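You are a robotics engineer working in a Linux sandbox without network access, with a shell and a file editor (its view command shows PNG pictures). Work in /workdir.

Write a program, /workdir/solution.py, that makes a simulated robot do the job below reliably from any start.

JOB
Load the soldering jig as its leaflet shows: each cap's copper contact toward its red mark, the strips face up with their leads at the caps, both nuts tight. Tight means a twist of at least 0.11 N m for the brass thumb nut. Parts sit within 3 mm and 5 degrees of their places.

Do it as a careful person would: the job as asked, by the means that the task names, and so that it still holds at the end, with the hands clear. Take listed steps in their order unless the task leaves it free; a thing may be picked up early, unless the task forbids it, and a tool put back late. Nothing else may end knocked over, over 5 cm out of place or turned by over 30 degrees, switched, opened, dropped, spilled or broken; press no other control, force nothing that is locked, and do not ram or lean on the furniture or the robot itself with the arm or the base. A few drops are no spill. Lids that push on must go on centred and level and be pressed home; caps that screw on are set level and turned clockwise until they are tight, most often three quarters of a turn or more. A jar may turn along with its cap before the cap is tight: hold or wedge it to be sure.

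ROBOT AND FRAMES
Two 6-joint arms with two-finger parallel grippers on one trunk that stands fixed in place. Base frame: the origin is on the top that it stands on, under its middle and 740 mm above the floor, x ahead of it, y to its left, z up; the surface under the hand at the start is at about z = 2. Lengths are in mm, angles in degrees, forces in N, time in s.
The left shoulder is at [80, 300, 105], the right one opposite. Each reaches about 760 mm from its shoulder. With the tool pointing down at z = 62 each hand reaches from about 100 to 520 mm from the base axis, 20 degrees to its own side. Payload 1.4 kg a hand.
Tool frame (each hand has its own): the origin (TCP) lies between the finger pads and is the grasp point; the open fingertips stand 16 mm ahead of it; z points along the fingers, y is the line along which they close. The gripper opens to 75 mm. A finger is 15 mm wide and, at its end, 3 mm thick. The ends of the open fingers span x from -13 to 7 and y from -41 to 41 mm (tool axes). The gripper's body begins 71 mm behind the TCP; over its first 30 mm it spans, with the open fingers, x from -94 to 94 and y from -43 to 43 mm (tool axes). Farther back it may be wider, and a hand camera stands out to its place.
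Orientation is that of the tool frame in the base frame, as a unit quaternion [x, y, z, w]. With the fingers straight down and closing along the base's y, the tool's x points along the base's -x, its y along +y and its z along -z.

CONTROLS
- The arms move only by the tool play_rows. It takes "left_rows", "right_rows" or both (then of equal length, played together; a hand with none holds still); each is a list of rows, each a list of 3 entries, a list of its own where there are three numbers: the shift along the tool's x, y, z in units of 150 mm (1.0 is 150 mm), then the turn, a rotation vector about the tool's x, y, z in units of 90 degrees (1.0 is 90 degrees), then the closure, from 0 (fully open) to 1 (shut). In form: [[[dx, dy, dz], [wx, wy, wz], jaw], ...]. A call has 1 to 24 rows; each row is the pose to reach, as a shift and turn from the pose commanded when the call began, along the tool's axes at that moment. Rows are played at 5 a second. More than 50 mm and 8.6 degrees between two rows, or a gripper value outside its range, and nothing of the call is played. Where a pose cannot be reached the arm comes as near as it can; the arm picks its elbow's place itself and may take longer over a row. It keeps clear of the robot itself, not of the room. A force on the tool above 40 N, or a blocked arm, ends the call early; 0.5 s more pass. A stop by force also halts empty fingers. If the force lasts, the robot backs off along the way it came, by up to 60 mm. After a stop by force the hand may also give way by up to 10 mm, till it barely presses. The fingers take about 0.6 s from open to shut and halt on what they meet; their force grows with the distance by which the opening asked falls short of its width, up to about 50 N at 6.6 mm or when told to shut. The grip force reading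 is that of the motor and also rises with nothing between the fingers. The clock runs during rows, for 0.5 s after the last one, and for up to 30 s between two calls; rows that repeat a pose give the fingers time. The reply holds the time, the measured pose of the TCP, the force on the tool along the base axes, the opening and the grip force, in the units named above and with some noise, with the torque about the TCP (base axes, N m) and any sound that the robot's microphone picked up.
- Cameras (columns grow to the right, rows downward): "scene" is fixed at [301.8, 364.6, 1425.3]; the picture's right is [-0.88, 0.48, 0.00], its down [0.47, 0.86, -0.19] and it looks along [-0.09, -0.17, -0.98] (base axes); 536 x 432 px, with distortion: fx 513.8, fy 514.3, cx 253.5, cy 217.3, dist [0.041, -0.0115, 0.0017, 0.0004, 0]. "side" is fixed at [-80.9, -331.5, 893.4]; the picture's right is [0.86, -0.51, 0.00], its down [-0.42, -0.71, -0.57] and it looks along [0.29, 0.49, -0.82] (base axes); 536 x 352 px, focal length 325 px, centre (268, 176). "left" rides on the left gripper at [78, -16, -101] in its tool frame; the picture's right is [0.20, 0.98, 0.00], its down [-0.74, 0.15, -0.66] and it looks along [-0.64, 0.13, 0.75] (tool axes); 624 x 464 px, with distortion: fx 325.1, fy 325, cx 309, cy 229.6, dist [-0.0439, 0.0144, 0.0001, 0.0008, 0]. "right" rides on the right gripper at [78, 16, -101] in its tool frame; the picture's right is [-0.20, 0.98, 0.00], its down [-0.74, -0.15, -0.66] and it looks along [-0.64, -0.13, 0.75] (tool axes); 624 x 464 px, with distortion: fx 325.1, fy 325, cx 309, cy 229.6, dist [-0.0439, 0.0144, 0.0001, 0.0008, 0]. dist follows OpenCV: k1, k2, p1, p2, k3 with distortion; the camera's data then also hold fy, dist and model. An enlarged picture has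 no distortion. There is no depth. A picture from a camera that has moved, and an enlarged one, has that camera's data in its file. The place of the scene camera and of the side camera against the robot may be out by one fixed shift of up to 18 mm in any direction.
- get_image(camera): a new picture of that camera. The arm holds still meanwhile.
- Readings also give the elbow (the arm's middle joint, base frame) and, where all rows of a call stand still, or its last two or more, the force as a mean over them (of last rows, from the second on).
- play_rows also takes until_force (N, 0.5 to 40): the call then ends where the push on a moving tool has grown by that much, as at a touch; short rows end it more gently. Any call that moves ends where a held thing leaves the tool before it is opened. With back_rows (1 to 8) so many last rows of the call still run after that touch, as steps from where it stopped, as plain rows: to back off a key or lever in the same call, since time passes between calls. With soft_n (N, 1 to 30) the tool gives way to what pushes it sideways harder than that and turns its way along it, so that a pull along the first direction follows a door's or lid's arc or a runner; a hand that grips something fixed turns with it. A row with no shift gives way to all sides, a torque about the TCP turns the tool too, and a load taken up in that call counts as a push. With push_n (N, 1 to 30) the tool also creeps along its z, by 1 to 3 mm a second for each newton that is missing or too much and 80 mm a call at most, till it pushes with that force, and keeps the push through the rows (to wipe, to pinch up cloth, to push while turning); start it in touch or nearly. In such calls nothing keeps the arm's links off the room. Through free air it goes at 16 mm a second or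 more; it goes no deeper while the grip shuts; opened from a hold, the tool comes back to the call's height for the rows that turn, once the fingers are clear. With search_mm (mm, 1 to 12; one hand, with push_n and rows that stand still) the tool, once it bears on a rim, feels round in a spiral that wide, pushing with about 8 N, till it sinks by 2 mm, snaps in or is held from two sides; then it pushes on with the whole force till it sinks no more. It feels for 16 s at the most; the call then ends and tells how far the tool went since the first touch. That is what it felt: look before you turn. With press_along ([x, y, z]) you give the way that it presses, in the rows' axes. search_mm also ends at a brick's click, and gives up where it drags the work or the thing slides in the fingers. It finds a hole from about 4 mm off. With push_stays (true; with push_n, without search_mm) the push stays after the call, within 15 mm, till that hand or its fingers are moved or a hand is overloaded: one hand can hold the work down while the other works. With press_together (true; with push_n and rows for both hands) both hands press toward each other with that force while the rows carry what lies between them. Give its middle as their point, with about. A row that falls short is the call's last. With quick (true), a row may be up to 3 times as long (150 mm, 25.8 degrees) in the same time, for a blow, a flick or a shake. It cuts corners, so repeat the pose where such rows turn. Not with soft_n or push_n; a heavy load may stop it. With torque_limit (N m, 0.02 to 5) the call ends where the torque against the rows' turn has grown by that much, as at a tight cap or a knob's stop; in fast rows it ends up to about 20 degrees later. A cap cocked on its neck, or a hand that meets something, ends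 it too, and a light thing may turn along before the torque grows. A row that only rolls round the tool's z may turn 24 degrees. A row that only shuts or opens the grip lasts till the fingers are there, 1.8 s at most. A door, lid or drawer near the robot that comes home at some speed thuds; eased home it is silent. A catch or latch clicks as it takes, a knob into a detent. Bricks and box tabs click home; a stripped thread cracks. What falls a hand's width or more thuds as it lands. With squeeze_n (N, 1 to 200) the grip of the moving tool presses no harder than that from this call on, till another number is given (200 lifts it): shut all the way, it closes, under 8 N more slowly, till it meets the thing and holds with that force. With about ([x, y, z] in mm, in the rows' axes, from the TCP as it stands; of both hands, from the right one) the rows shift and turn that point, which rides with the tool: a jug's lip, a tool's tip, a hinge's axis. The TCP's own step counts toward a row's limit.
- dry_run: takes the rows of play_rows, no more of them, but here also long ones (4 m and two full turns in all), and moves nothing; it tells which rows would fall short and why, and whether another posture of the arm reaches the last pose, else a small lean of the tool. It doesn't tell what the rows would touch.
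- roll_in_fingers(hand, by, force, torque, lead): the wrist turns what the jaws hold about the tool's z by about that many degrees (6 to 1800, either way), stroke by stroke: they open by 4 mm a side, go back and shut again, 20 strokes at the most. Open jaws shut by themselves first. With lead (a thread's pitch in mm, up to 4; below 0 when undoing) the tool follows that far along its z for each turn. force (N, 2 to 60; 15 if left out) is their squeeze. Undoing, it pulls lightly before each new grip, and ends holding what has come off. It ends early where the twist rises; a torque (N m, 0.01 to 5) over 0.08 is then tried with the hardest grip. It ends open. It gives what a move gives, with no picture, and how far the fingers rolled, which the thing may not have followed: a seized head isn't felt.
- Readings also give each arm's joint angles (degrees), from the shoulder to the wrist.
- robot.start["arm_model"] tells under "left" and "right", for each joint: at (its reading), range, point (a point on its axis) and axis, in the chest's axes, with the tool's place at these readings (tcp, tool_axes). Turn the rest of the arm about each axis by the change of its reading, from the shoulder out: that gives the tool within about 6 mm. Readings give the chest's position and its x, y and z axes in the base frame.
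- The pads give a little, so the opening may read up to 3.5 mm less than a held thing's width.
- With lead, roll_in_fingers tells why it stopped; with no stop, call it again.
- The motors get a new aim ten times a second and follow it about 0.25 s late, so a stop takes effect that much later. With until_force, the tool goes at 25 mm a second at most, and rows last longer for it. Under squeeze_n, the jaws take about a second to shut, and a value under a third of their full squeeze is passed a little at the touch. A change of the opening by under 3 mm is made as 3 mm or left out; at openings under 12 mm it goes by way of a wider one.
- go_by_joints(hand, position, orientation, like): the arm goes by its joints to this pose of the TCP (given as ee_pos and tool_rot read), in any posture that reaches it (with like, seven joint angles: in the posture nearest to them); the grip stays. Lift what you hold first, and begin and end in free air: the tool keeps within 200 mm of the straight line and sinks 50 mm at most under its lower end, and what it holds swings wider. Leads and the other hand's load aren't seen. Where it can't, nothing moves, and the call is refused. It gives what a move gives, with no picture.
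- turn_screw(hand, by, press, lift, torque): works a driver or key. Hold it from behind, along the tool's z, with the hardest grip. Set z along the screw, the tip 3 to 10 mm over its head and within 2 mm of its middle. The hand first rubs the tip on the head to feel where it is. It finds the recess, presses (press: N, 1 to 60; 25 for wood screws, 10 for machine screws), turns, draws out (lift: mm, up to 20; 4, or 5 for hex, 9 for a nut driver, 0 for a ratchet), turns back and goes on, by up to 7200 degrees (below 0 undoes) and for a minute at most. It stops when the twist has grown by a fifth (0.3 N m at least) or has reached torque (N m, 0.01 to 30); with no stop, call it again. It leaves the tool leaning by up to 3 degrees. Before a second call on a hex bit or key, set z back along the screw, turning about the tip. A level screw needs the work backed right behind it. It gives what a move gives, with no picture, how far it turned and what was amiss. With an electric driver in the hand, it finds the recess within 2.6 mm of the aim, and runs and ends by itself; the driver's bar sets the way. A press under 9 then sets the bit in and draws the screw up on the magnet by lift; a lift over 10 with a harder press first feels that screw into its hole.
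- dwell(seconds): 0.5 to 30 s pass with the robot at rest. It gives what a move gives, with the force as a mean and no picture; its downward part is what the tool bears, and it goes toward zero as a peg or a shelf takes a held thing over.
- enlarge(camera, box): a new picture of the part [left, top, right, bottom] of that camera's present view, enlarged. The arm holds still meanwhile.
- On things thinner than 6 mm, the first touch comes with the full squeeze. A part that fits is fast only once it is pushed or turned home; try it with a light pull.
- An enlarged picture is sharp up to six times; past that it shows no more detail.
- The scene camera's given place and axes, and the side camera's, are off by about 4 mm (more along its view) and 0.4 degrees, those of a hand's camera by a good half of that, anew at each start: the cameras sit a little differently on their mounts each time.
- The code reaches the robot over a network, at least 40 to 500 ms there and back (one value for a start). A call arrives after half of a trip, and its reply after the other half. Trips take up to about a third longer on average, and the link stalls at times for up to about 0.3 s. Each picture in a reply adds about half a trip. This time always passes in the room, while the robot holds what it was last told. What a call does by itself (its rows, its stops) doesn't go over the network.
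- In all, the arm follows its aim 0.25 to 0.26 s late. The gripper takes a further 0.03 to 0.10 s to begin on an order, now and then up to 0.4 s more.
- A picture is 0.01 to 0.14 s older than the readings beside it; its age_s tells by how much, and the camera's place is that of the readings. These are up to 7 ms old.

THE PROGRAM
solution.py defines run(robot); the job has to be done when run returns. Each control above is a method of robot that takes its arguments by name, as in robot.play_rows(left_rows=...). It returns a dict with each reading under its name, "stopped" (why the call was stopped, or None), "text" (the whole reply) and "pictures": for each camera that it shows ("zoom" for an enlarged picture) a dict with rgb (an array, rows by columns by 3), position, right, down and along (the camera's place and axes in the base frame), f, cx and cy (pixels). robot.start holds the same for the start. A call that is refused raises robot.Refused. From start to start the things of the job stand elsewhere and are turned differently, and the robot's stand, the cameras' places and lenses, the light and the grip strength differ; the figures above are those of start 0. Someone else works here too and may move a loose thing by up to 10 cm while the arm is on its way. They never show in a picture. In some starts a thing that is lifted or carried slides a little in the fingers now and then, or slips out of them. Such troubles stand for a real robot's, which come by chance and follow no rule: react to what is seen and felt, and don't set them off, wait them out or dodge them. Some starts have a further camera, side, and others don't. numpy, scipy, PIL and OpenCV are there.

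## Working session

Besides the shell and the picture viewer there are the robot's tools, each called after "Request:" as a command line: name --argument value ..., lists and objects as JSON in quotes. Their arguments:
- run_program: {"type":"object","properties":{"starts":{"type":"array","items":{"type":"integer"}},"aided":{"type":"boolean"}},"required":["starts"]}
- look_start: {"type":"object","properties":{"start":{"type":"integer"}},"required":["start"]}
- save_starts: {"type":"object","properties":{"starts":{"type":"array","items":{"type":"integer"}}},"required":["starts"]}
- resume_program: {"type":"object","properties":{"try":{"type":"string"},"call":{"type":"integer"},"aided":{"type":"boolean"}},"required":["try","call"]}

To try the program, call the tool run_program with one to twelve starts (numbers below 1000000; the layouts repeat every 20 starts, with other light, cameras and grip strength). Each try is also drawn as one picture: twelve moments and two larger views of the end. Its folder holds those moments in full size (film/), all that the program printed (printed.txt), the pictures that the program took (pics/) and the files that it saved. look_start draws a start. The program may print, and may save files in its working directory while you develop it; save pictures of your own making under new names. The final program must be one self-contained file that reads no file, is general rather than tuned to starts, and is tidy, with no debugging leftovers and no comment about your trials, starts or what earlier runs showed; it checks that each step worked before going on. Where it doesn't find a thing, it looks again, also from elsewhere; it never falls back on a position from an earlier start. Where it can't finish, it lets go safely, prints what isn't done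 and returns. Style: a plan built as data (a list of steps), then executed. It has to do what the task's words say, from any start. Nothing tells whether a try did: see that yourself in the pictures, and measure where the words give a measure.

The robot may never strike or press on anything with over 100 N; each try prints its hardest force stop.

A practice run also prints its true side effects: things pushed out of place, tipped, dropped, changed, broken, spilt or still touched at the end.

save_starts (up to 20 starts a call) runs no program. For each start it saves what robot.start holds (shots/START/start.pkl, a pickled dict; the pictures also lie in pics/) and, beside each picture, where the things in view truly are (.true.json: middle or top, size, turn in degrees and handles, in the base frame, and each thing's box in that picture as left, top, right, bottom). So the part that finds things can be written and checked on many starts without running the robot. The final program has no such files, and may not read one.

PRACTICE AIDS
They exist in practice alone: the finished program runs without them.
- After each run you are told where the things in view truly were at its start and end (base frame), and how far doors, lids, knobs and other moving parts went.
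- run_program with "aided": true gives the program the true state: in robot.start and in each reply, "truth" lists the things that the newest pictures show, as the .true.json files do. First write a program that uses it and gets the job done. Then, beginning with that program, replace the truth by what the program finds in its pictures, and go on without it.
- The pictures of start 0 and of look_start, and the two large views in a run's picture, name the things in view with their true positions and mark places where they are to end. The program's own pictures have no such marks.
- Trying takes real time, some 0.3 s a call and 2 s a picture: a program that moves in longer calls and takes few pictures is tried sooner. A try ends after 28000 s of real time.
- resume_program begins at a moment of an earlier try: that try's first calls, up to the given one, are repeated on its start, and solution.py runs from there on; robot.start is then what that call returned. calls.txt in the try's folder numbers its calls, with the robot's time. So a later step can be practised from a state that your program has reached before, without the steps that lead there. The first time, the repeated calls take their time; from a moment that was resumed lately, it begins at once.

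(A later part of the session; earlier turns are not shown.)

```bash
cd /workdir && cat src/4_arm.py
```

```text
# -------------------------------------------------------------------------------- arms
# A hand's frame is the tool frame moved to the fingertips. Joints are counted as azimuth,
# shoulder, elbow, wrist pitch, wrist yaw and roll.

SIDES = dict(left=1, right=-1)
JOINT_LOW = np.array([-148, -88, 25, -88, -88, -118])
JOINT_HIGH = np.array([148, 118, 175, 88, 88, 118])
JOINT_FRICTION = np.array([.07, .22, .12, .45, .45, .45])    # how far a joint trails its aim
JOINT_STIFFNESS = np.array([250, 400, 350, 15, 15, 10])       # N m a radian
SHAKE = np.outer((3, -3, 2.4, -2.4, 1.8, -1.8, 1.2, -1.2, .6, 0), JOINT_FRICTION * (1, 1, -1, -1, 1, 1))
FLEX = .08      # mm a newton that the fingertips give upward without the readings showing it
TIP_AHEAD, FULL_OPENING = 16, 75
LINKS = (((0, 1, 0), (20, 0, 0)), ((0, 1, 0), (0, 0, 264)), ((0, 1, 0), (245, 0, 60)),
         ((0, 0, 1), (74, 0, 0)), ((1, 0, 0), (0, 0, 0)))
WRIST_TO_HAND = pose((166.3 + TIP_AHEAD, 0, -44), (0, 90, 0))

# Cross-sections (z, x range, y range) of a finger, from its pad, and of the parts behind it.
FINGER = ((.4, (-5.8, 5.6), (0, 2.8)), (-11.5, (-16.5, 5.6), (0, 5)), (-25, (-27, 6), (0, 7.6)),
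          (-66, (-45, 10), (0, 23)), (-87, (-45, 12), (0, 26)))
PALM = ((-84, (-96, 12), span(72)), (-125, (-96, 12), span(72)))
WRIST = ((-125, (-96, 12), span(45)), (-190, (-110, 10), span(45)))
FINGER_OUTLINE = np.array([(5.3, 7.2, -24.5), (5.5, 2.6, .3), (4.7, 0, 0), (-5.6, 0, 0), (-16, 0, -11.5)])


def shoulder(side):
    return np.array([60., 300 * SIDES[side], 105])


def link_frames(side, joints):
    frames = [flat(*shoulder(side), joints[0])]
    for (axis, offset), angle in zip(LINKS, joints[1:] - (0, 90, 0, 0, 0)):
        frames.append(frames[-1] @ pose(offset, np.multiply(axis, angle)))
    return frames + [frames[-1] @ WRIST_TO_HAND]


def joints_for(side, hand):
    """Inverse kinematics; out of reach, the elbow comes out straighter than its limit."""
    wrist = hand @ inv(WRIST_TO_HAND)
    centre, along = wrist[:3, 3] - shoulder(side), wrist[:3, 0]
    azimuth = math.atan2(centre[1], centre[0])
    ahead, aside, up = along @ flat(yaw=math.degrees(azimuth))[:3, :3]
    slope = math.atan2(ahead, up) % (2 * math.pi)
    r, h = norm(centre[:2]) - 20 - 74 * math.sin(slope), centre[2] - 74 * math.cos(slope)
    upper, fore = 264, math.hypot(245, 60)
    bend = math.acos(np.clip((r * r + h * h - upper ** 2 - fore ** 2) / (2 * upper * fore), -1, 1))
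    lift = math.atan2(r, h) - math.atan2(fore * math.sin(bend), upper + fore * math.cos(bend))
    elbow = bend + math.atan2(60, 245)
    joints = np.degrees([azimuth, lift, elbow, slope - lift - elbow, math.asin(np.clip(aside, -1, 1)), 0])
    unrolled = link_frames(side, joints)[-1]
    joints[5] = yaw_of(inv(unrolled) @ hand)
    return joints


def spring(side, joints, force):
    """How far the joints must be aimed beyond their place for the fingertips to push so."""
    frames = link_frames(side, joints)
    axes = [(0, 0, 1), *(axis for axis, _ in LINKS)]
    torques = [T[:3, :3] @ axis @ np.cross((frames[-1] - T)[:3, 3], force) for T, axis in zip(frames, axes)]
    return np.degrees(torques / JOINT_STIFFNESS / 1000)


def joint_margin(joints):
    return min((joints - JOINT_LOW).min(), (JOINT_HIGH - joints).min())


def section_corners(sections):
    return np.array([[(x, y, z) for x, y in itertools.product(xs, ys)] for z, xs, ys in sections], float)


def gripper_corners(opening):
    """For either finger and for the palm, the corners of each cross-section."""
    finger = section_corners(FINGER) + (0, opening / 2, 0)
    return [finger, finger * (1, -1, 1), section_corners(PALM)]


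def finger_edges(picture, T):
    """The silhouettes of the fully open fingertips."""
    parts = []
    for sign in (1, -1):
        corners = (FINGER_OUTLINE + (0, FULL_OPENING / 2, 0)) * (1, sign, 1)
        middle = picture.project(apply(T, corners.mean(0)))
        for a, b, count in zip(corners, corners[1:], (14, 3, 8, 8)):
            points = np.linspace(a, b, count + 2)[1:-1]
            uv = picture.project(apply(T, points))
            across = unit(uv[-1] - uv[0])[::-1] * (1, -1)
            parts.append((points, uv, np.tile(across * np.sign(across @ (uv[0] - middle)), (count, 1))))
    points, uv, normals = (np.vstack(column) for column in zip(*parts))
    changes = unit(np.array([LOG_COLOURS[c] - LOG_COLOURS["black"] for c in ("mat", "table")]))
    return Edges(points, uv, normals, np.tile(changes, (len(uv), 1, 1)))


class Calibration:
    """Where a hand truly is for given joint readings, learnt from its sightings of the jig."""
    # base shift and tilt, joint offsets, joint sag under gravity, hand shift and turn
    SPREAD = np.array([12, 12, 6, .3, .3, *[2] * 6, .5, 1, 3, 3, 4, 4, 4, .4, .4, .4])
    NOISE = np.array([.7, .7, .7, .17, .17, .17])

    def __init__(self, side):
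        self.side, self.values, self.sightings = side, np.zeros(len(self.SPREAD)), []
        self.local = np.eye(4)      # what the latest sighting left unexplained

    def terms(self, joints, values):
        upper, fore, hand = np.radians(np.cumsum(joints[1:4]))
        yaw = math.radians(joints[4])
        wrist_load = .22 * math.sin(hand) * math.cos(yaw)
        elbow_load = wrist_load + .55 * math.sin(fore - .2)
        loads = (elbow_load + .8 * math.sin(upper), elbow_load, wrist_load,
                 -.12 * math.cos(hand) * math.sin(yaw))
        base = pose(shoulder(self.side) + values[:3], (*values[3:5], 0)) @ pose(-shoulder(self.side))
        return base, values[5:11] + (0, *values[11:15] * loads, 0), pose(values[15:18], values[18:])

    def predicted(self, joints, values):
        base, offsets, tool = self.terms(joints, values)
        return base @ link_frames(self.side, joints + offsets)[-1] @ tool

    def hand(self, joints):
        return self.predicted(joints, self.values) @ self.local

    def joints(self, hand):
        base, _, tool = self.terms(np.zeros(6), self.values)
        joints = true = joints_for(self.side, inv(base) @ hand @ inv(tool @ self.local))
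        for _ in range(2):
            joints = true - self.terms(joints, self.values)[1]
        return joints

    def misses(self, values):
        changes = [inv(seen) @ self.predicted(joints, values) for joints, seen in self.sightings]
        return np.array([np.r_[T[:3, 3], turn_of(T)] / self.NOISE for T in changes])

    def learn(self, joints, hand):
        """Take in a sighting from a new posture, and drop any that the others contradict."""
        fresh = all(abs(other - joints).max() > 12 for other, _ in self.sightings)
        if fresh:
            self.sightings.append((joints, hand))
        while fresh:
            self.values = least_squares(
                lambda values: np.r_[self.misses(values).ravel(), values / self.SPREAD],
                self.values, x_scale=self.SPREAD, max_nfev=8, loss="soft_l1", f_scale=2).x
            errors = norm(self.misses(self.values), axis=1)
            note("      learnt", errors, level=2)  #DBG
            fresh = len(errors) > 3 and errors.max() > 9
            if fresh:
                del self.sightings[errors.argmax()]
        self.local = inv(self.predicted(joints, self.values)) @ hand


class Arm:
    """One arm, moved and read in the world frame."""

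    def __init__(self, robot, side):
        self.robot, self.side, self.calibration = robot, side, Calibration(side)
        self.jaw, self.idle, self.bias = 0., 0., np.zeros(6)
        self.read(robot.start)
        self.forget_aim()
        self.mount = self.given_mount = inv(self.reading) @ Picture(robot.start["pictures"][side]).pose

    @property
    def hand(self):
        return self.calibration.hand(self.joints)

    @property
    def unloaded_hand(self):
        """Where the fingertips are while they bear on something, the arm's give allowed for."""
        return raised(self.hand, FLEX * max(0, self.force[2] - self.idle))

    def read(self, reply):
        tool = pose(reply[f"{self.side}_ee_pos"])
        tool[:3, :3] = Rotation.from_quat(reply[f"{self.side}_tool_rot"]).as_matrix()
        self.reading = tool @ flat(z=TIP_AHEAD)
        self.joints = joints_for(self.side, self.reading)
        self.width = reply[f"{self.side}_gripper_width"]
        self.force = np.array(reply.get(f"{self.side}_mean force", reply[f"{self.side}_contact_force"]))
        self.torque = np.array(reply[f"{self.side}_wrist_torque"])
        self.reply = reply

    def forget_aim(self):
        """After a stop of either arm, rows count from about where the hand is."""
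        self.aim, self.aim_known = self.reading, False
        self.target, self.trail = self.joints, np.zeros(6)

    def restore_aim(self):
        """In free air: state the aim outright, so that rows count from a known pose."""
        if not self.aim_known:
            joints = np.clip(self.joints, JOINT_LOW + 1, JOINT_HIGH - 1)
            self.aim = link_frames(self.side, joints)[-1]
            tool = self.aim @ flat(z=-TIP_AHEAD)
            self.read(self.robot.go_by_joints(
                hand=self.side, position=tool[:3, 3].tolist(), like=self.reply[f"{self.side}_joint angles"],
                orientation=Rotation.from_matrix(tool[:3, :3]).as_quat().tolist()))
            self.aim_known = True

    def set_out(self):
        """Before a long move: drop what held only at the last place."""
        self.calibration.local, self.bias = np.eye(4), np.zeros(6)
        self.restore_aim()

    def play(self, aims, **options):
        """Send poses, as the robot reckons them, as rows."""
        back = flat(z=-TIP_AHEAD)
        for first in range(0, len(aims), 24):
            batch = aims[first:first + 24]
            changes = [inv(self.aim @ back) @ T @ back for T in batch]
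            rows = [[(T[:3, 3] / 150).tolist(), (turn_of(T) / 90).tolist(), self.jaw] for T in changes]
            self.read(self.robot.play_rows(**{f"{self.side}_rows": rows}, **options))
            self.aim = batch[-1]
            dev_trace(self, options)  #DBG
            if self.reply["stopped"] or any("out of reach" in key for key in self.reply):
                note("   STOPPED", self.side, self.reply["stopped"], [k for k in self.reply if "reach" in k])  #DBG
                self.forget_aim()
                raise Stopped(f"the {self.side} arm stopped: {self.reply['stopped'] or 'out of reach'}")

    def follow(self, route, step=35, rest=2, shake=False, **options):
        """Go through joint readings, leading each joint by its friction.

        A shake at the end, which dies away, leaves each joint free of its friction.
        """
        if min(map(joint_margin, route)) < -.5:
            raise Trouble(f"a pose is out of the {self.side} arm's reach")
        aims, command = [], joints_for(self.side, self.aim)
        for joints in route:
            self.trail = np.clip(self.trail + 5 * (joints - self.target), -JOINT_FRICTION, JOINT_FRICTION)
            goal = np.clip(joints + self.bias + self.trail, JOINT_LOW + .3, JOINT_HIGH - .3)
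            aims += self.rows_between(command, goal, step)
            self.target, command = joints, goal
        if shake:
            self.trail = np.zeros(6)
            aims += [link_frames(self.side, self.target + self.bias + swing)[-1] for swing in SHAKE]
        self.play(aims + aims[-1:] * rest, **options)

    def rows_between(self, start, goal, step):
        for count in itertools.count(1):
            aims = [link_frames(self.side, q)[-1] for q in np.linspace(start, goal, count + 1)]
            if all(norm((inv(A) @ B)[:3, 3]) < step and norm(turn_of(inv(A) @ B)) < 7.5
                   for A, B in zip(aims, aims[1:])):
                return aims[1:]

    def line(self, hand, step=8, **options):
        """Move the fingertips straight to a pose."""
        start = self.hand
        change = inv(start) @ hand
        count = int(max(norm(change[:3, 3]) / step, norm(turn_of(change)) / 5)) + 1
        shares = np.linspace(0, 1, count + 1)[1:]
        poses = [start @ pose(change[:3, 3] * t, turn_of(change) * t) for t in shares]
        self.follow([self.calibration.joints(T) for T in poses], **options)

    def within_reach(self, hand):
        """The pose, drawn toward the shoulder as far as the arm's reach demands."""
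        inward = unit((shoulder(self.side) - hand[:3, 3]) * (1, 1, 0))
        best, choice = -np.inf, hand
        for T in (pose(way * inward) @ hand for way in range(0, 120, 3)):
            margin = joint_margin(self.calibration.joints(T))
            if margin > 1:
                return T
            if margin > best + .2:
                best, choice = margin, T
        return choice

    def lift(self, height, step=6):
        self.line(self.within_reach(raised(self.hand, height)), step)

    def press(self, steps, **options):
        """In touch with something: go through (pose, force) pairs."""
        route = [self.calibration.joints(T) for T, _ in steps]
        self.follow([q + spring(self.side, q, force) for q, (_, force) in zip(route, steps)], **options)

    def settle(self, hand, within=1., reach=0, tries=5):
        """Move to a pose until the fingertips, and points `reach` mm from them, are that near."""
        for _ in range(tries):
            self.line(hand, rest=1, shake=True)
            self.bias = np.clip(self.bias + .3 * (self.target - self.joints), -.5, .5)
            change = inv(hand) @ self.hand
            note("      settle", self.hand[:3, 3] - hand[:3, 3], turn_of(change), level=2)  #DBG
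            if norm(change[:3, 3]) + reach * math.radians(norm(turn_of(change))) < within:
                break

    def touch_down(self, depth, step=1.2, force=5):
        """Lower the hand until it bears on something; its pose at first touch, or None."""
        start, self.idle = self.calibration.hand(self.target), np.clip(self.force[2], -1, 2)
        for drop in np.arange(step, depth + step, step):
            self.follow([self.calibration.joints(raised(start, -drop))], rest=3)
            note("      down", drop, self.hand[2, 3] - start[2, 3] + drop, self.force, level=2)  #DBG
            if self.force[2] - self.idle > force:
                return self.unloaded_hand
        return None

    def set_opening(self, width, squeeze=200):
        self.jaw = float(np.clip(1 - width / FULL_OPENING, 0, 1))
        self.play([self.aim] * (2 if width else 5), squeeze_n=squeeze)

    def adopt(self, data):
        """A picture from this hand's camera, placed in the world and with the gripper masked."""
        picture = Picture(data)
        self.joints = joints_for(self.side, picture.pose @ inv(self.given_mount))
        picture.pose = self.mount
        for corners in gripper_corners(self.width):
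            for near, far in zip(corners, corners[1:]):
                hull = cv2.convexHull(picture.project(np.vstack([near, far])).round().astype(np.int32))
                cv2.fillConvexPoly(picture.hidden, hull, 1)
        picture.hidden = cv2.dilate(picture.hidden, np.ones((7, 7), np.uint8))
        picture.pose = self.hand @ self.mount
        return picture

    def look(self):
        return self.adopt(self.robot.get_image(camera=self.side)["pictures"][self.side])

    def look_closer(self, picture, points):
        box = picture.box_around(points)
        return self.adopt(self.robot.enlarge(camera=self.side, box=box)["pictures"]["zoom"])

    def find_fingertips(self):
        """Correct the camera's place on the hand by where it sees the open fingers."""
        wide = self.look()
        hand = self.hand
        close = self.look_closer(wide, apply(hand, [(0, -56, -25), (0, 56, -25), (0, 0, 8)]))
        wide.pose = close.pose = hand @ self.mount
        fit = Fit(slide_edges(wide, finger_edges, [hand], 16)[1])
        for picture in (wide, close):
            fit = fit_edges([picture], finger_edges, hand, fit.pose, hand, (3, 3, 3, .01, .01, .01), (5, 3))
        note("fingertips", self.side, (inv(hand) @ fit.pose)[:3, 3], fit.share)  #DBG
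        if fit.good(.6):
            self.mount = inv(fit.pose) @ close.pose
        return fit.good(.6)
```

```bash
cd /workdir && cat src/7_skills.py
```

```text
# ------------------------------------------------------------------------------ skills

HAND_SPREAD = np.repeat((3, .6), 3)         # of a calibrated hand about its expected pose
HELD_SPREAD = (4, .4, 2, 1, 4, 1)           # of a part in the fingers, in the hand's axes
SWAY = np.array([.5, 1, 1, 0, -1, -1, -.5, 0])
NUDGES = ((0, 0), (0, 0), (.9, 0), (-.9, 0), (0, .9), (0, -.9))     # for each try at a seat
ASIDE, BEHIND = (105, 200), (140, 330)      # behind the bench an arm hides nothing from above
SNUG, TIGHT = .1, .2                        # N m on a nut; the job asks for 0.11


class Worker:
    """The two arms at the bench. One works at a time while the other is parked."""

    def __init__(self, robot):
        self.robot, self.bench = robot, Bench(robot)
        self.arms = [Arm(robot, side) for side in SIDES]
        self.parked = set()

    # ---- getting about

    def swing_out(self, arm, *places):
        """Draw the arm in and swing it out to its own side, through places (azimuth, radius)."""
        arm.set_out()
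        drawn_in = hand_at_rest(arm.side, np.clip(arm.joints[0], -45, 45), 200, 130)
        route = [] if abs(arm.joints[0]) > 90 else [arm.calibration.joints(drawn_in)]
        if route and self.bench.leaflet is not None:
            route = route_to(arm, drawn_in, self.bench.room(), round(arm.width))
        rests = [hand_at_rest(arm.side, azimuth * SIDES[arm.side], radius, 130) for azimuth, radius in places]
        arm.follow(route + [joints_for(arm.side, T) for T in rests], rest=1)

    def park(self, arm):
        if arm not in self.parked:
            self.swing_out(arm, ASIDE, BEHIND)
            arm.forget_aim()
            self.parked.add(arm)

    def park_all(self):
        for arm in self.arms:
            self.park(arm)

    def travel(self, arm, hand, move=None, **options):
        """Park the other arm and go to a pose."""
        self.park(next(other for other in self.arms if other is not arm))
        self.go(arm, hand, move, **options)

    def go(self, arm, hand, move=None, **options):
        """Go to a pose by a clear route; with a move, its part is in the fingers."""
        if arm in self.parked:
            self.parked.remove(arm)
            self.swing_out(arm, ASIDE)
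        arm.set_out()
        room, load = self.bench.room(move and move.part), move and (move.part.kind, move.hold)
        arm.follow(route_to(arm, hand, room, round(arm.width), load, **options))

    def withdraw(self):
        """Let go, lift and park whichever hand is at work."""
        for arm in self.arms:
            if arm not in self.parked:
                with contextlib.suppress(Trouble):
                    if arm.jaw == 1:        # open fingers stay still, lest they drag what they stand on
                        arm.set_opening(min(arm.width + 10, FULL_OPENING))
                    arm.lift(30)
                self.park(arm)

    # ---- looking about

    def safe_views(self, arm, xs, ys, marks):
        """Hand poses high over the mat, with their joints and the marks that each one shows."""
        room, picture = self.bench.room(), arm.look()
        for x, y, yaw, pitch in itertools.product(xs, ys, range(-150, 181, 30), (-15, 15)):
            hand = self.bench.jig @ hand_pose((x, y, 115), yaw, pitch)
            joints, picture.pose = arm.calibration.joints(hand), hand @ arm.mount
            if joint_margin(joints) > 5 and room.gap(arm_cloud(arm, joints, FULL_OPENING)) > 30:
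                yield hand, joints, picture.shows(marks) & (norm(marks - picture.eye, axis=1) < 380)

    def sight_jig(self, arm, picture, calibrated=True):
        """Correct the hand's pose, and with it the picture's, by where the jig shows."""
        hand, jig, (solids, others) = arm.hand, self.bench.jig, self.bench.landmarks()
        find = functools.partial(locate, [picture], solids, others=others, pivot=hand)
        fit = find(jig, HAND_SPREAD, reaches=NEAR) if calibrated else Fit(jig)
        if not fit.good(.58, 140):
            if calibrated:
                fit = find(jig, 2 * HAND_SPREAD, search=12, reaches=FAR)
            else:
                widely = dict(spread=6 * HAND_SPREAD, search=30, turns=(-6, -2, 2, 6), reaches=FAR)
                fit = max((find(jig @ flat(y=y), **widely) for y in range(-45, 46, 15)), key=Fit.score)
                fit = best_lane([picture], solids, fit, 6 * HAND_SPREAD, others, hand)
            if not fit.good(.65, 300):
                note("    jig NOT seen", (jig @ inv(fit.pose) @ hand - hand)[:3, 3], turn_of(jig @ inv(fit.pose)), fit.share, fit.matched)  #DBG
                return
        note("    jig seen", (jig @ inv(fit.pose) @ hand - hand)[:3, 3], turn_of(jig @ inv(fit.pose)), fit.share, fit.matched)  #DBG
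        arm.calibration.learn(arm.joints, jig @ inv(fit.pose) @ hand)
        picture.pose = arm.hand @ arm.mount

    def calibrate(self, arm):
        """Sight the jig in postures that differ as much as they can."""
        marks = apply(self.bench.jig, [(x, y, 20) for x in (-20, 45, 175) for y in range(-130, 131, 26)])
        views = [(hand, joints * (2, 1, 1, 1, 1, .6)) for hand, joints, shown
                 in self.safe_views(arm, (-60, 20, 100), range(-260, 261, 65), marks) if shown.mean() > .45]
        note("    views", len(views))  #DBG
        sightings, used = arm.calibration.sightings, []
        while views and len(used) < 12 and len(sightings) < 5:
            middle = np.mean([posture for _, posture in views], 0)
            novelty = [min((norm(posture - other) for other in used), default=-norm(posture - middle))
                       for _, posture in views]
            hand, posture = views.pop(int(np.argmax(novelty)))
            used.append(posture)
            with contextlib.suppress(NoWay):
                self.travel(arm, hand, heights=(115, 140))
                self.sight_jig(arm, arm.look(), calibrated=False)
        if len(sightings) < 4:
            raise Trouble(f"the {arm.side} camera could not make out the jig")

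    def take_stock(self, kinds=()):
        """Check the seats of these kinds, and look afresh for all parts that are not in theirs."""
        self.park_all()
        self.bench.inspect(kinds)
        self.bench.survey([kind for kind in KINDS if self.bench.free_seats(kind)])

    def search(self, kind):
        """Look for missing parts with the hands' cameras, first where the scene camera is blind."""
        bench = self.bench
        marks = apply(bench.jig, grid(*(range(*ends, 30) for ends in bench.AREA), [10]))
        eye = bench.overview.eye
        blind = first_hits([(LEAFLET, bench.leaflet)], eye, marks - eye)[1] < 1
        worth = np.where(blind | ~bench.overview.shows(marks), 5., 1)
        views = [(arm, hand, shown) for arm in self.arms for hand, _, shown
                 in self.safe_views(arm, range(-60, 341, 80), range(-450, 451, 100), marks)]
        for _ in range(12):
            arm, hand, shown = max(views, key=lambda view: worth @ view[2])
            worth[shown] /= 20
            with contextlib.suppress(NoWay):
                arm.set_opening(FULL_OPENING)
                self.travel(arm, hand, heights=(115, 140))
                picture = arm.look()
                bench.spot(kind, [picture], functools.partial(arm.look_closer, picture))
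            if bench.loose(kind) or not bench.missing(kind):
                return
        raise Trouble(f"a {kind.name} was not found")

    # ---- taking

    def views(self, arm, picture, part):
        """The pictures from the hand that measure a part best."""
        if part.kind.family in (PLATES, BARS):
            return [picture]
        long = part.kind.family is STRIPS
        middle = apply(arm.hand, (15, 0, 0)) if long else part.pose[:3, 3]
        close = arm.look_closer(picture, middle + [(x, y, 0) for x in span(42) for y in span(42)])
        return [picture, close] if long else [close]

    def look_at(self, arm, part, roughly):
        """Measure a lying part with the hand's camera.

        The bar's ends, and a nut on its rim, are made out only by the scene camera.
        """
        if part.kind is NUTS_ON_RIM:
            return
        kind, picture, others = part.kind, arm.look(), self.bench.bodies(part)
        pictures = [picture] if roughly else self.views(arm, picture, part)
        search, turns = (20, (-6, 0, 6)) if roughly else (4, (0,))
        for spread in (LEVEL_SPREAD, LEANING_SPREAD) if kind.lies_level(part.pose) else (LEANING_SPREAD,):
            fit = measure(pictures, part, spread, others, search, turns)
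            if kind.family is PLATES and roughly:
                fit = best_lane(pictures, kind.solids, fit, spread, others)
            if fit.good():
                break
        change = inv(part.pose) @ fit.pose
        note("    looked", kind.name, change[:3, 3], turn_of(change), fit.share, fit.matched)  #DBG
        if kind.family is BARS:
            fit.pose = fit.pose @ flat(y=-change[1, 3])
        if not fit.good() or (abs(change[0, 3]) > 6 if kind.family is BARS else norm(change[:2, 3]) > 25):
            raise Trouble(f"the {kind.name} is not where it was")
        if kind.alike == ANY_YAW:
            fit.pose = fit.pose @ flat(yaw=-yaw_of(change))
        part.pose = levelled(fit.pose) if spread is LEVEL_SPREAD else fit.pose

    def fetch(self, move):
        """Take a part and lift it."""
        arm, grip, part, kind = move.arm, move.grip, move.part, move.part.kind
        part.pose, room = move.origin, self.bench.room(part)

        def over(height):
            return arm.within_reach(raised(part.pose @ grip.hand, kind.height - grip.hand[2, 3] + height))

        near = arm.calibration.joints(over(12))
        arm.set_opening(max([grip.opening] + [opening for opening in (40, 55, FULL_OPENING)
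                                              if room.gap(arm_cloud(arm, near, opening)) > 5]))
        self.travel(arm, over(25))
        self.look_at(arm, part, roughly=True)
        change = inv(move.origin) @ part.pose
        if norm(change[:2, 3]) > 6 or abs(yaw_of(change)) > 10:
            if strain(arm, part.pose @ grip.hand, grip.opening, room) == np.inf:
                raise Trouble(f"the {kind.name} lies otherwise than it did")
            self.travel(arm, over(25))
        arm.line(over(12))
        self.look_at(arm, part, roughly=False)
        grasp = part.pose @ grip.hand
        arm.set_opening(grip.opening)
        arm.settle(over(6), 1.5)
        arm.line(grasp, step=4)
        note("    at grasp", (inv(grasp) @ arm.hand)[:3, 3], turn_of(inv(grasp) @ arm.hand), arm.force)  #DBG
        short = (arm.hand - grasp)[2, 3]
        if short > 2 and arm.force[2] < 7:
            arm.line(raised(grasp, 1 - short))
        if (arm.hand - grasp)[2, 3] > 3:
            raise Trouble(f"the fingers met something beside the {kind.name}")
        if grip.grounded:
            arm.touch_down(6, .8, 3)
        arm.set_opening(0, kind.squeeze)
        note("    gripped", arm.width, arm.reply[f"{arm.side}_finger_force"], (inv(grasp) @ arm.hand)[:3, 3], turn_of(inv(grasp) @ arm.hand))  #DBG
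        move.check_grip()
        move.hold = inv(arm.hand) @ part.pose
        move.hold[1, 3] = inv(grip.hand)[1, 3]
        engaged = any(kind.overlap(part.pose, self.bench.jig @ T) for T in kind.seats)
        part.seat = None
        arm.lift(15 + kind.entry * engaged, 5)
        move.check_grip()

    # ---- placing

    def look_held(self, move):
        """Measure the hand against the jig, and the part in the hand."""
        arm, part, others = move.arm, move.part, self.bench.bodies(move.part)
        move.check_grip()
        picture = arm.look()
        part.pose = arm.hand @ move.hold
        self.sight_jig(arm, picture)
        hand = arm.hand
        part.pose = hand @ move.hold
        pictures = self.views(arm, picture, part)
        if part.kind is BARS:
            above = self.bench.scene(apply(part.pose, BARS.corners(15)))
            part.pose = part.pose @ flat(y=np.mean(shifts_of_holes(above, part.pose) or [0]))
            above.cover(arm_cloud(arm, arm.joints, round(arm.width)))
            pictures.append(above)
        fit = measure(pictures, part, HELD_SPREAD, others, 0 if part.kind is BARS else 4, pivot=hand)
        note("    held", (inv(hand) @ fit.pose @ inv(move.hold))[:3, 3], turn_of(inv(hand) @ fit.pose @ inv(move.hold)), fit.share, fit.matched)  #DBG
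        if not fit.good(.25 if part.kind is NUTS else .35, part.kind.edges):
            raise Trouble(f"the {part.kind.name} is not in the fingers as it was taken")
        part.pose, move.hold = fit.pose, inv(hand) @ fit.pose

    def line_up(self, move, place):
        """Bring the held part to a pose in free air, by sight."""
        move.arm.line(move.hand_at(raised(place, 1.5)))
        self.look_held(move)
        move.arm.settle(move.hand_at(place), 1.2, move.part.kind.reach / 2)

    def feel_rim(self, move, place):
        """Touch the part down at a known height, which settles how far it is from the camera."""
        arm, kind = move.arm, move.part.kind
        self.line_up(move, raised(place, 3))
        hand = arm.touch_down(13)
        if hand is None:
            raise Trouble("the jig was not felt where it was seen")
        seen, eye = hand @ move.hold, (hand @ arm.mount)[:3, 3]
        nearest = np.clip(apply(inv(seen), eye)[0], *span(np.ptp(footprint(kind.solids)) / 2))
        ray = apply(seen, (nearest, 0, 0)) - eye
        felt = pose(ray * (place - seen)[2, 3] / ray[2]) @ seen
        note("    rim", (seen - place)[:3, 3], turn_of(inv(place) @ seen), arm.force)  #DBG
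        move.hold = inv(hand) @ (levelled(felt) if kind is STRIPS else felt)

    def enter_recess(self, move, goal):
        """Set the part in tipped, slide its low edge to the wall and lay it level."""
        arm, kind = move.arm, move.part.kind
        _, lead, angle = best_tip(arm, kind, move.goal, move.grip, self.bench.room(move.part))
        along, tilt = np.cross(UP, lead), functools.partial(tipped, kind, goal, lead)
        self.feel_rim(move, pose(kind.entry * UP - 3.5 * lead) @ goal)
        arm.settle(move.hand_at(tilt(angle, 1.8, 4)), 1.2, kind.reach / 2)
        steps = [(tilt(angle, 1.8, above), 0 * UP) for above in (2.7, 1.3, 0)]
        if kind is STRIPS:
            # Toward the caps first: the other way, a lead could drop behind a cap and drag it round.
            steps += [(tilt(angle, 1.8), -push * goal[:3, 0] - 2 * UP) for push in 3.5 * SWAY]
        steps += [(tilt(angle), push * lead - 1.5 * UP) for push in (0, 1, 2, 3, 3)]
        steps += [(tilt(angle * t), 3 * lead - 2 * UP) for t in np.linspace(1, 0, 7)]
        steps += [(goal, push * way - 2.5 * UP) for way in (along, lead) for push in 2 * SWAY]
        arm.press([(move.hand_at(T), force) for T, force in steps + [(goal, -4 * UP)]], rest=3)
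        off = inv(goal) @ arm.unloaded_hand @ move.hold
        note("    entered", lead, angle, off[:3, 3], turn_of(off), arm.force, dev_truth(kind, goal))  #DBG
        return off[2, 3] < .1

    def enter_pins(self, move, goal):
        """Lower the part over its pins or studs, swaying it if it lands on top of them."""
        arm, kind = move.arm, move.part.kind
        self.line_up(move, raised(goal, kind.entry + 3))
        hand = arm.touch_down(10, 1.5)
        if hand is not None:
            note("    blocked", (inv(goal) @ hand @ move.hold)[:3, 3], arm.force, dev_truth(kind, goal))  #DBG
            arm.press([(hand, push * way - 2.5 * UP) for way in np.eye(3)[:2] for push in 2 * SWAY])
            if arm.touch_down(5, 1.5) is not None:
                return False
        self.look_held(move)
        off = inv(goal) @ move.part.pose
        note("    engaged", off[:3, 3], turn_of(off), arm.force, dev_truth(kind, goal))  #DBG
        if off[2, 3] > kind.entry - 3.5 or tilt_of(off) > 1.3 + 40 / kind.reach:
            return False
        arm.line(raised(arm.hand, min(0, 3 - off[2, 3])), step=3)
        hand = arm.touch_down(9)
        note("    landed", None if hand is None else (inv(goal) @ hand @ move.hold)[:3, 3], arm.force, dev_truth(kind, goal))  #DBG
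        height = -np.inf if hand is None else (hand @ move.hold - goal)[2, 3]
        if kind is NUTS and height < -5:
            move.part.kind = UPTURNED_NUTS
            raise Trouble("the nut finds no thread, so it is upside down")
        return height < 3

    def seat(self, move):
        arm, kind = move.arm, move.part.kind
        self.travel(arm, move.hand_at(raised(move.goal, kind.entry + 14)), move)
        enter = self.enter_recess if kind.tip else self.enter_pins
        for nudge in NUDGES:
            if enter(move, flat(*nudge) @ move.goal):
                move.part.seat = move.seat
                return self.let_go(move, move.goal)
            arm.lift((move.goal - arm.hand @ move.hold)[2, 3] + kind.entry + 6, 3)
        raise Trouble(f"the {kind.name} did not go into its place")

    def hand_over(self, move):
        """Hold an upturned part out sideways for the other hand, which takes it from the far side."""
        giver, part = move.arm, move.part
        _, meeting, onward = best_handover(self.bench, self.arms, giver, part.kind, move.grip)
        receiver, catch = onward.arm, onward.grip
        self.travel(giver, move.hand_at(meeting), move)
        giver.settle(move.hand_at(meeting), 2)
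        move.check_grip()
        part.pose, grasp = meeting, onward.origin @ catch.hand
        receiver.set_opening(catch.opening)
        self.go(receiver, grasp @ DRAWN_BACK)
        receiver.settle(grasp @ flat(z=-25), 2)
        receiver.line(grasp, step=4)
        dev_look(self, "before catch", part.kind, meeting)  #DBG
        receiver.set_opening(0, part.kind.squeeze)
        note("    caught", receiver.width, (inv(grasp) @ receiver.hand)[:3, 3], receiver.force, giver.force)  #DBG
        if not catch.holds(receiver):
            receiver.set_opening(catch.opening)
            receiver.line(grasp @ DRAWN_BACK)
            raise Trouble(f"the {receiver.side} hand missed the {part.kind.name}")
        giver.set_opening(move.grip.opening)
        part.kind, part.pose = part.kind.becomes, onward.origin
        move.arm, move.grip, move.hold = receiver, catch, inv(catch.hand)
        move.origin = move.goal = onward.goal
        giver.line(giver.within_reach(giver.hand @ DRAWN_BACK))

    def set_down(self, move, place):
        self.travel(move.arm, move.hand_at(raised(place, 16)), move)
        move.check_grip()
        move.arm.settle(move.hand_at(raised(place, 7)), 2)
        move.arm.touch_down(14, 1.5, 2 if tilt_of(place) > 45 else 5)     # a push would roll it back
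        self.let_go(move, place)

    def let_go(self, move, place):
        arm, move.part.pose, move.hold = move.arm, place, None
        arm.set_opening(move.grip.opening)
        if abs(arm.hand[2, 1]) > .5:        # one finger lies under the part
            arm.line(arm.within_reach(arm.hand @ flat(z=-20)), step=3)
        arm.lift(move.part.kind.height - move.grip.hand[2, 3] + 12)

    def back_out(self, move):
        """After a mishap: put back what is still held, and take the hand away."""
        if move.hold is not None and move.arm.width > 2:
            try:
                move.arm.lift(15 + move.part.kind.entry)
                self.set_down(move, move.origin)
            except Trouble:
                if move.hold is not None and move.arm.width > 2:
                    move.arm.touch_down(90, 3)
        if move.hold is not None:
            self.bench.parts.remove(move.part)
        self.withdraw()

    # ---- turning

    def reach_into_jig(self, arm, hand, opening):
        """Put open fingers around a part that is in its seat."""
        arm.set_opening(opening)
        self.travel(arm, raised(hand, 22))
        self.sight_jig(arm, arm.look())
        arm.settle(raised(hand, 12), 1.5)
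        arm.line(hand, step=4)

    def turn_back(self, cap, yaw):
        """Turn a cap in its pocket from this yaw to its proper one."""
        seen = cap.pose @ flat(yaw=yaw)
        arm, grip = best_turn(self.bench, self.arms, cap, seen)
        self.reach_into_jig(arm, seen @ grip.hand, grip.opening)
        arm.set_opening(0, 12)
        if not grip.holds(arm):
            raise Trouble("the fingers missed the cap")
        arm.line(cap.pose @ grip.hand)
        arm.set_opening(grip.opening)
        arm.lift(22)

    def stroke(self, arm, nut, yaws, squeeze, twist):
        """Turn the nut through the yaws and go back open.

        Gives the angle at which the nut withstood the twist, or infinity if it never did.
        """
        def route(yaws):
            return [arm.calibration.joints(screw_pose(nut, yaw)) for yaw in yaws]

        arm.set_opening(0, squeeze)
        if not NUTS.grips[0].holds(arm):
            raise Trouble("the fingers missed the nut")
        start, withstood = yaw_of(arm.hand), False
        before = arm.torque[2]  #DBG
        try:
            arm.follow(route(yaws[1:]), rest=1, torque_limit=twist)
        except Stopped:
            withstood = "torque" in (arm.reply["stopped"] or "")
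            if not withstood:
                raise
        turned = (start - yaw_of(arm.hand) + 90) % 360 - 90
        note("    stroke", twist, turned, withstood, (arm.hand - screw_pose(nut, 0))[:3, 3], arm.width, arm.force, before, arm.torque[2], nut.pose[2, 3], dev_truth(NUTS, nut.pose))  #DBG
        nut.pose[2, 3] = max(BAR_TOP, nut.pose[2, 3] - THREAD_LEAD * turned / 360)
        arm.set_opening(SCREW_OPENING)
        arm.restore_aim()
        arm.follow(route(np.linspace(yaws[0] - turned, yaws[0], int(abs(turned) / 7) + 2)))
        return turned if withstood else np.inf
```

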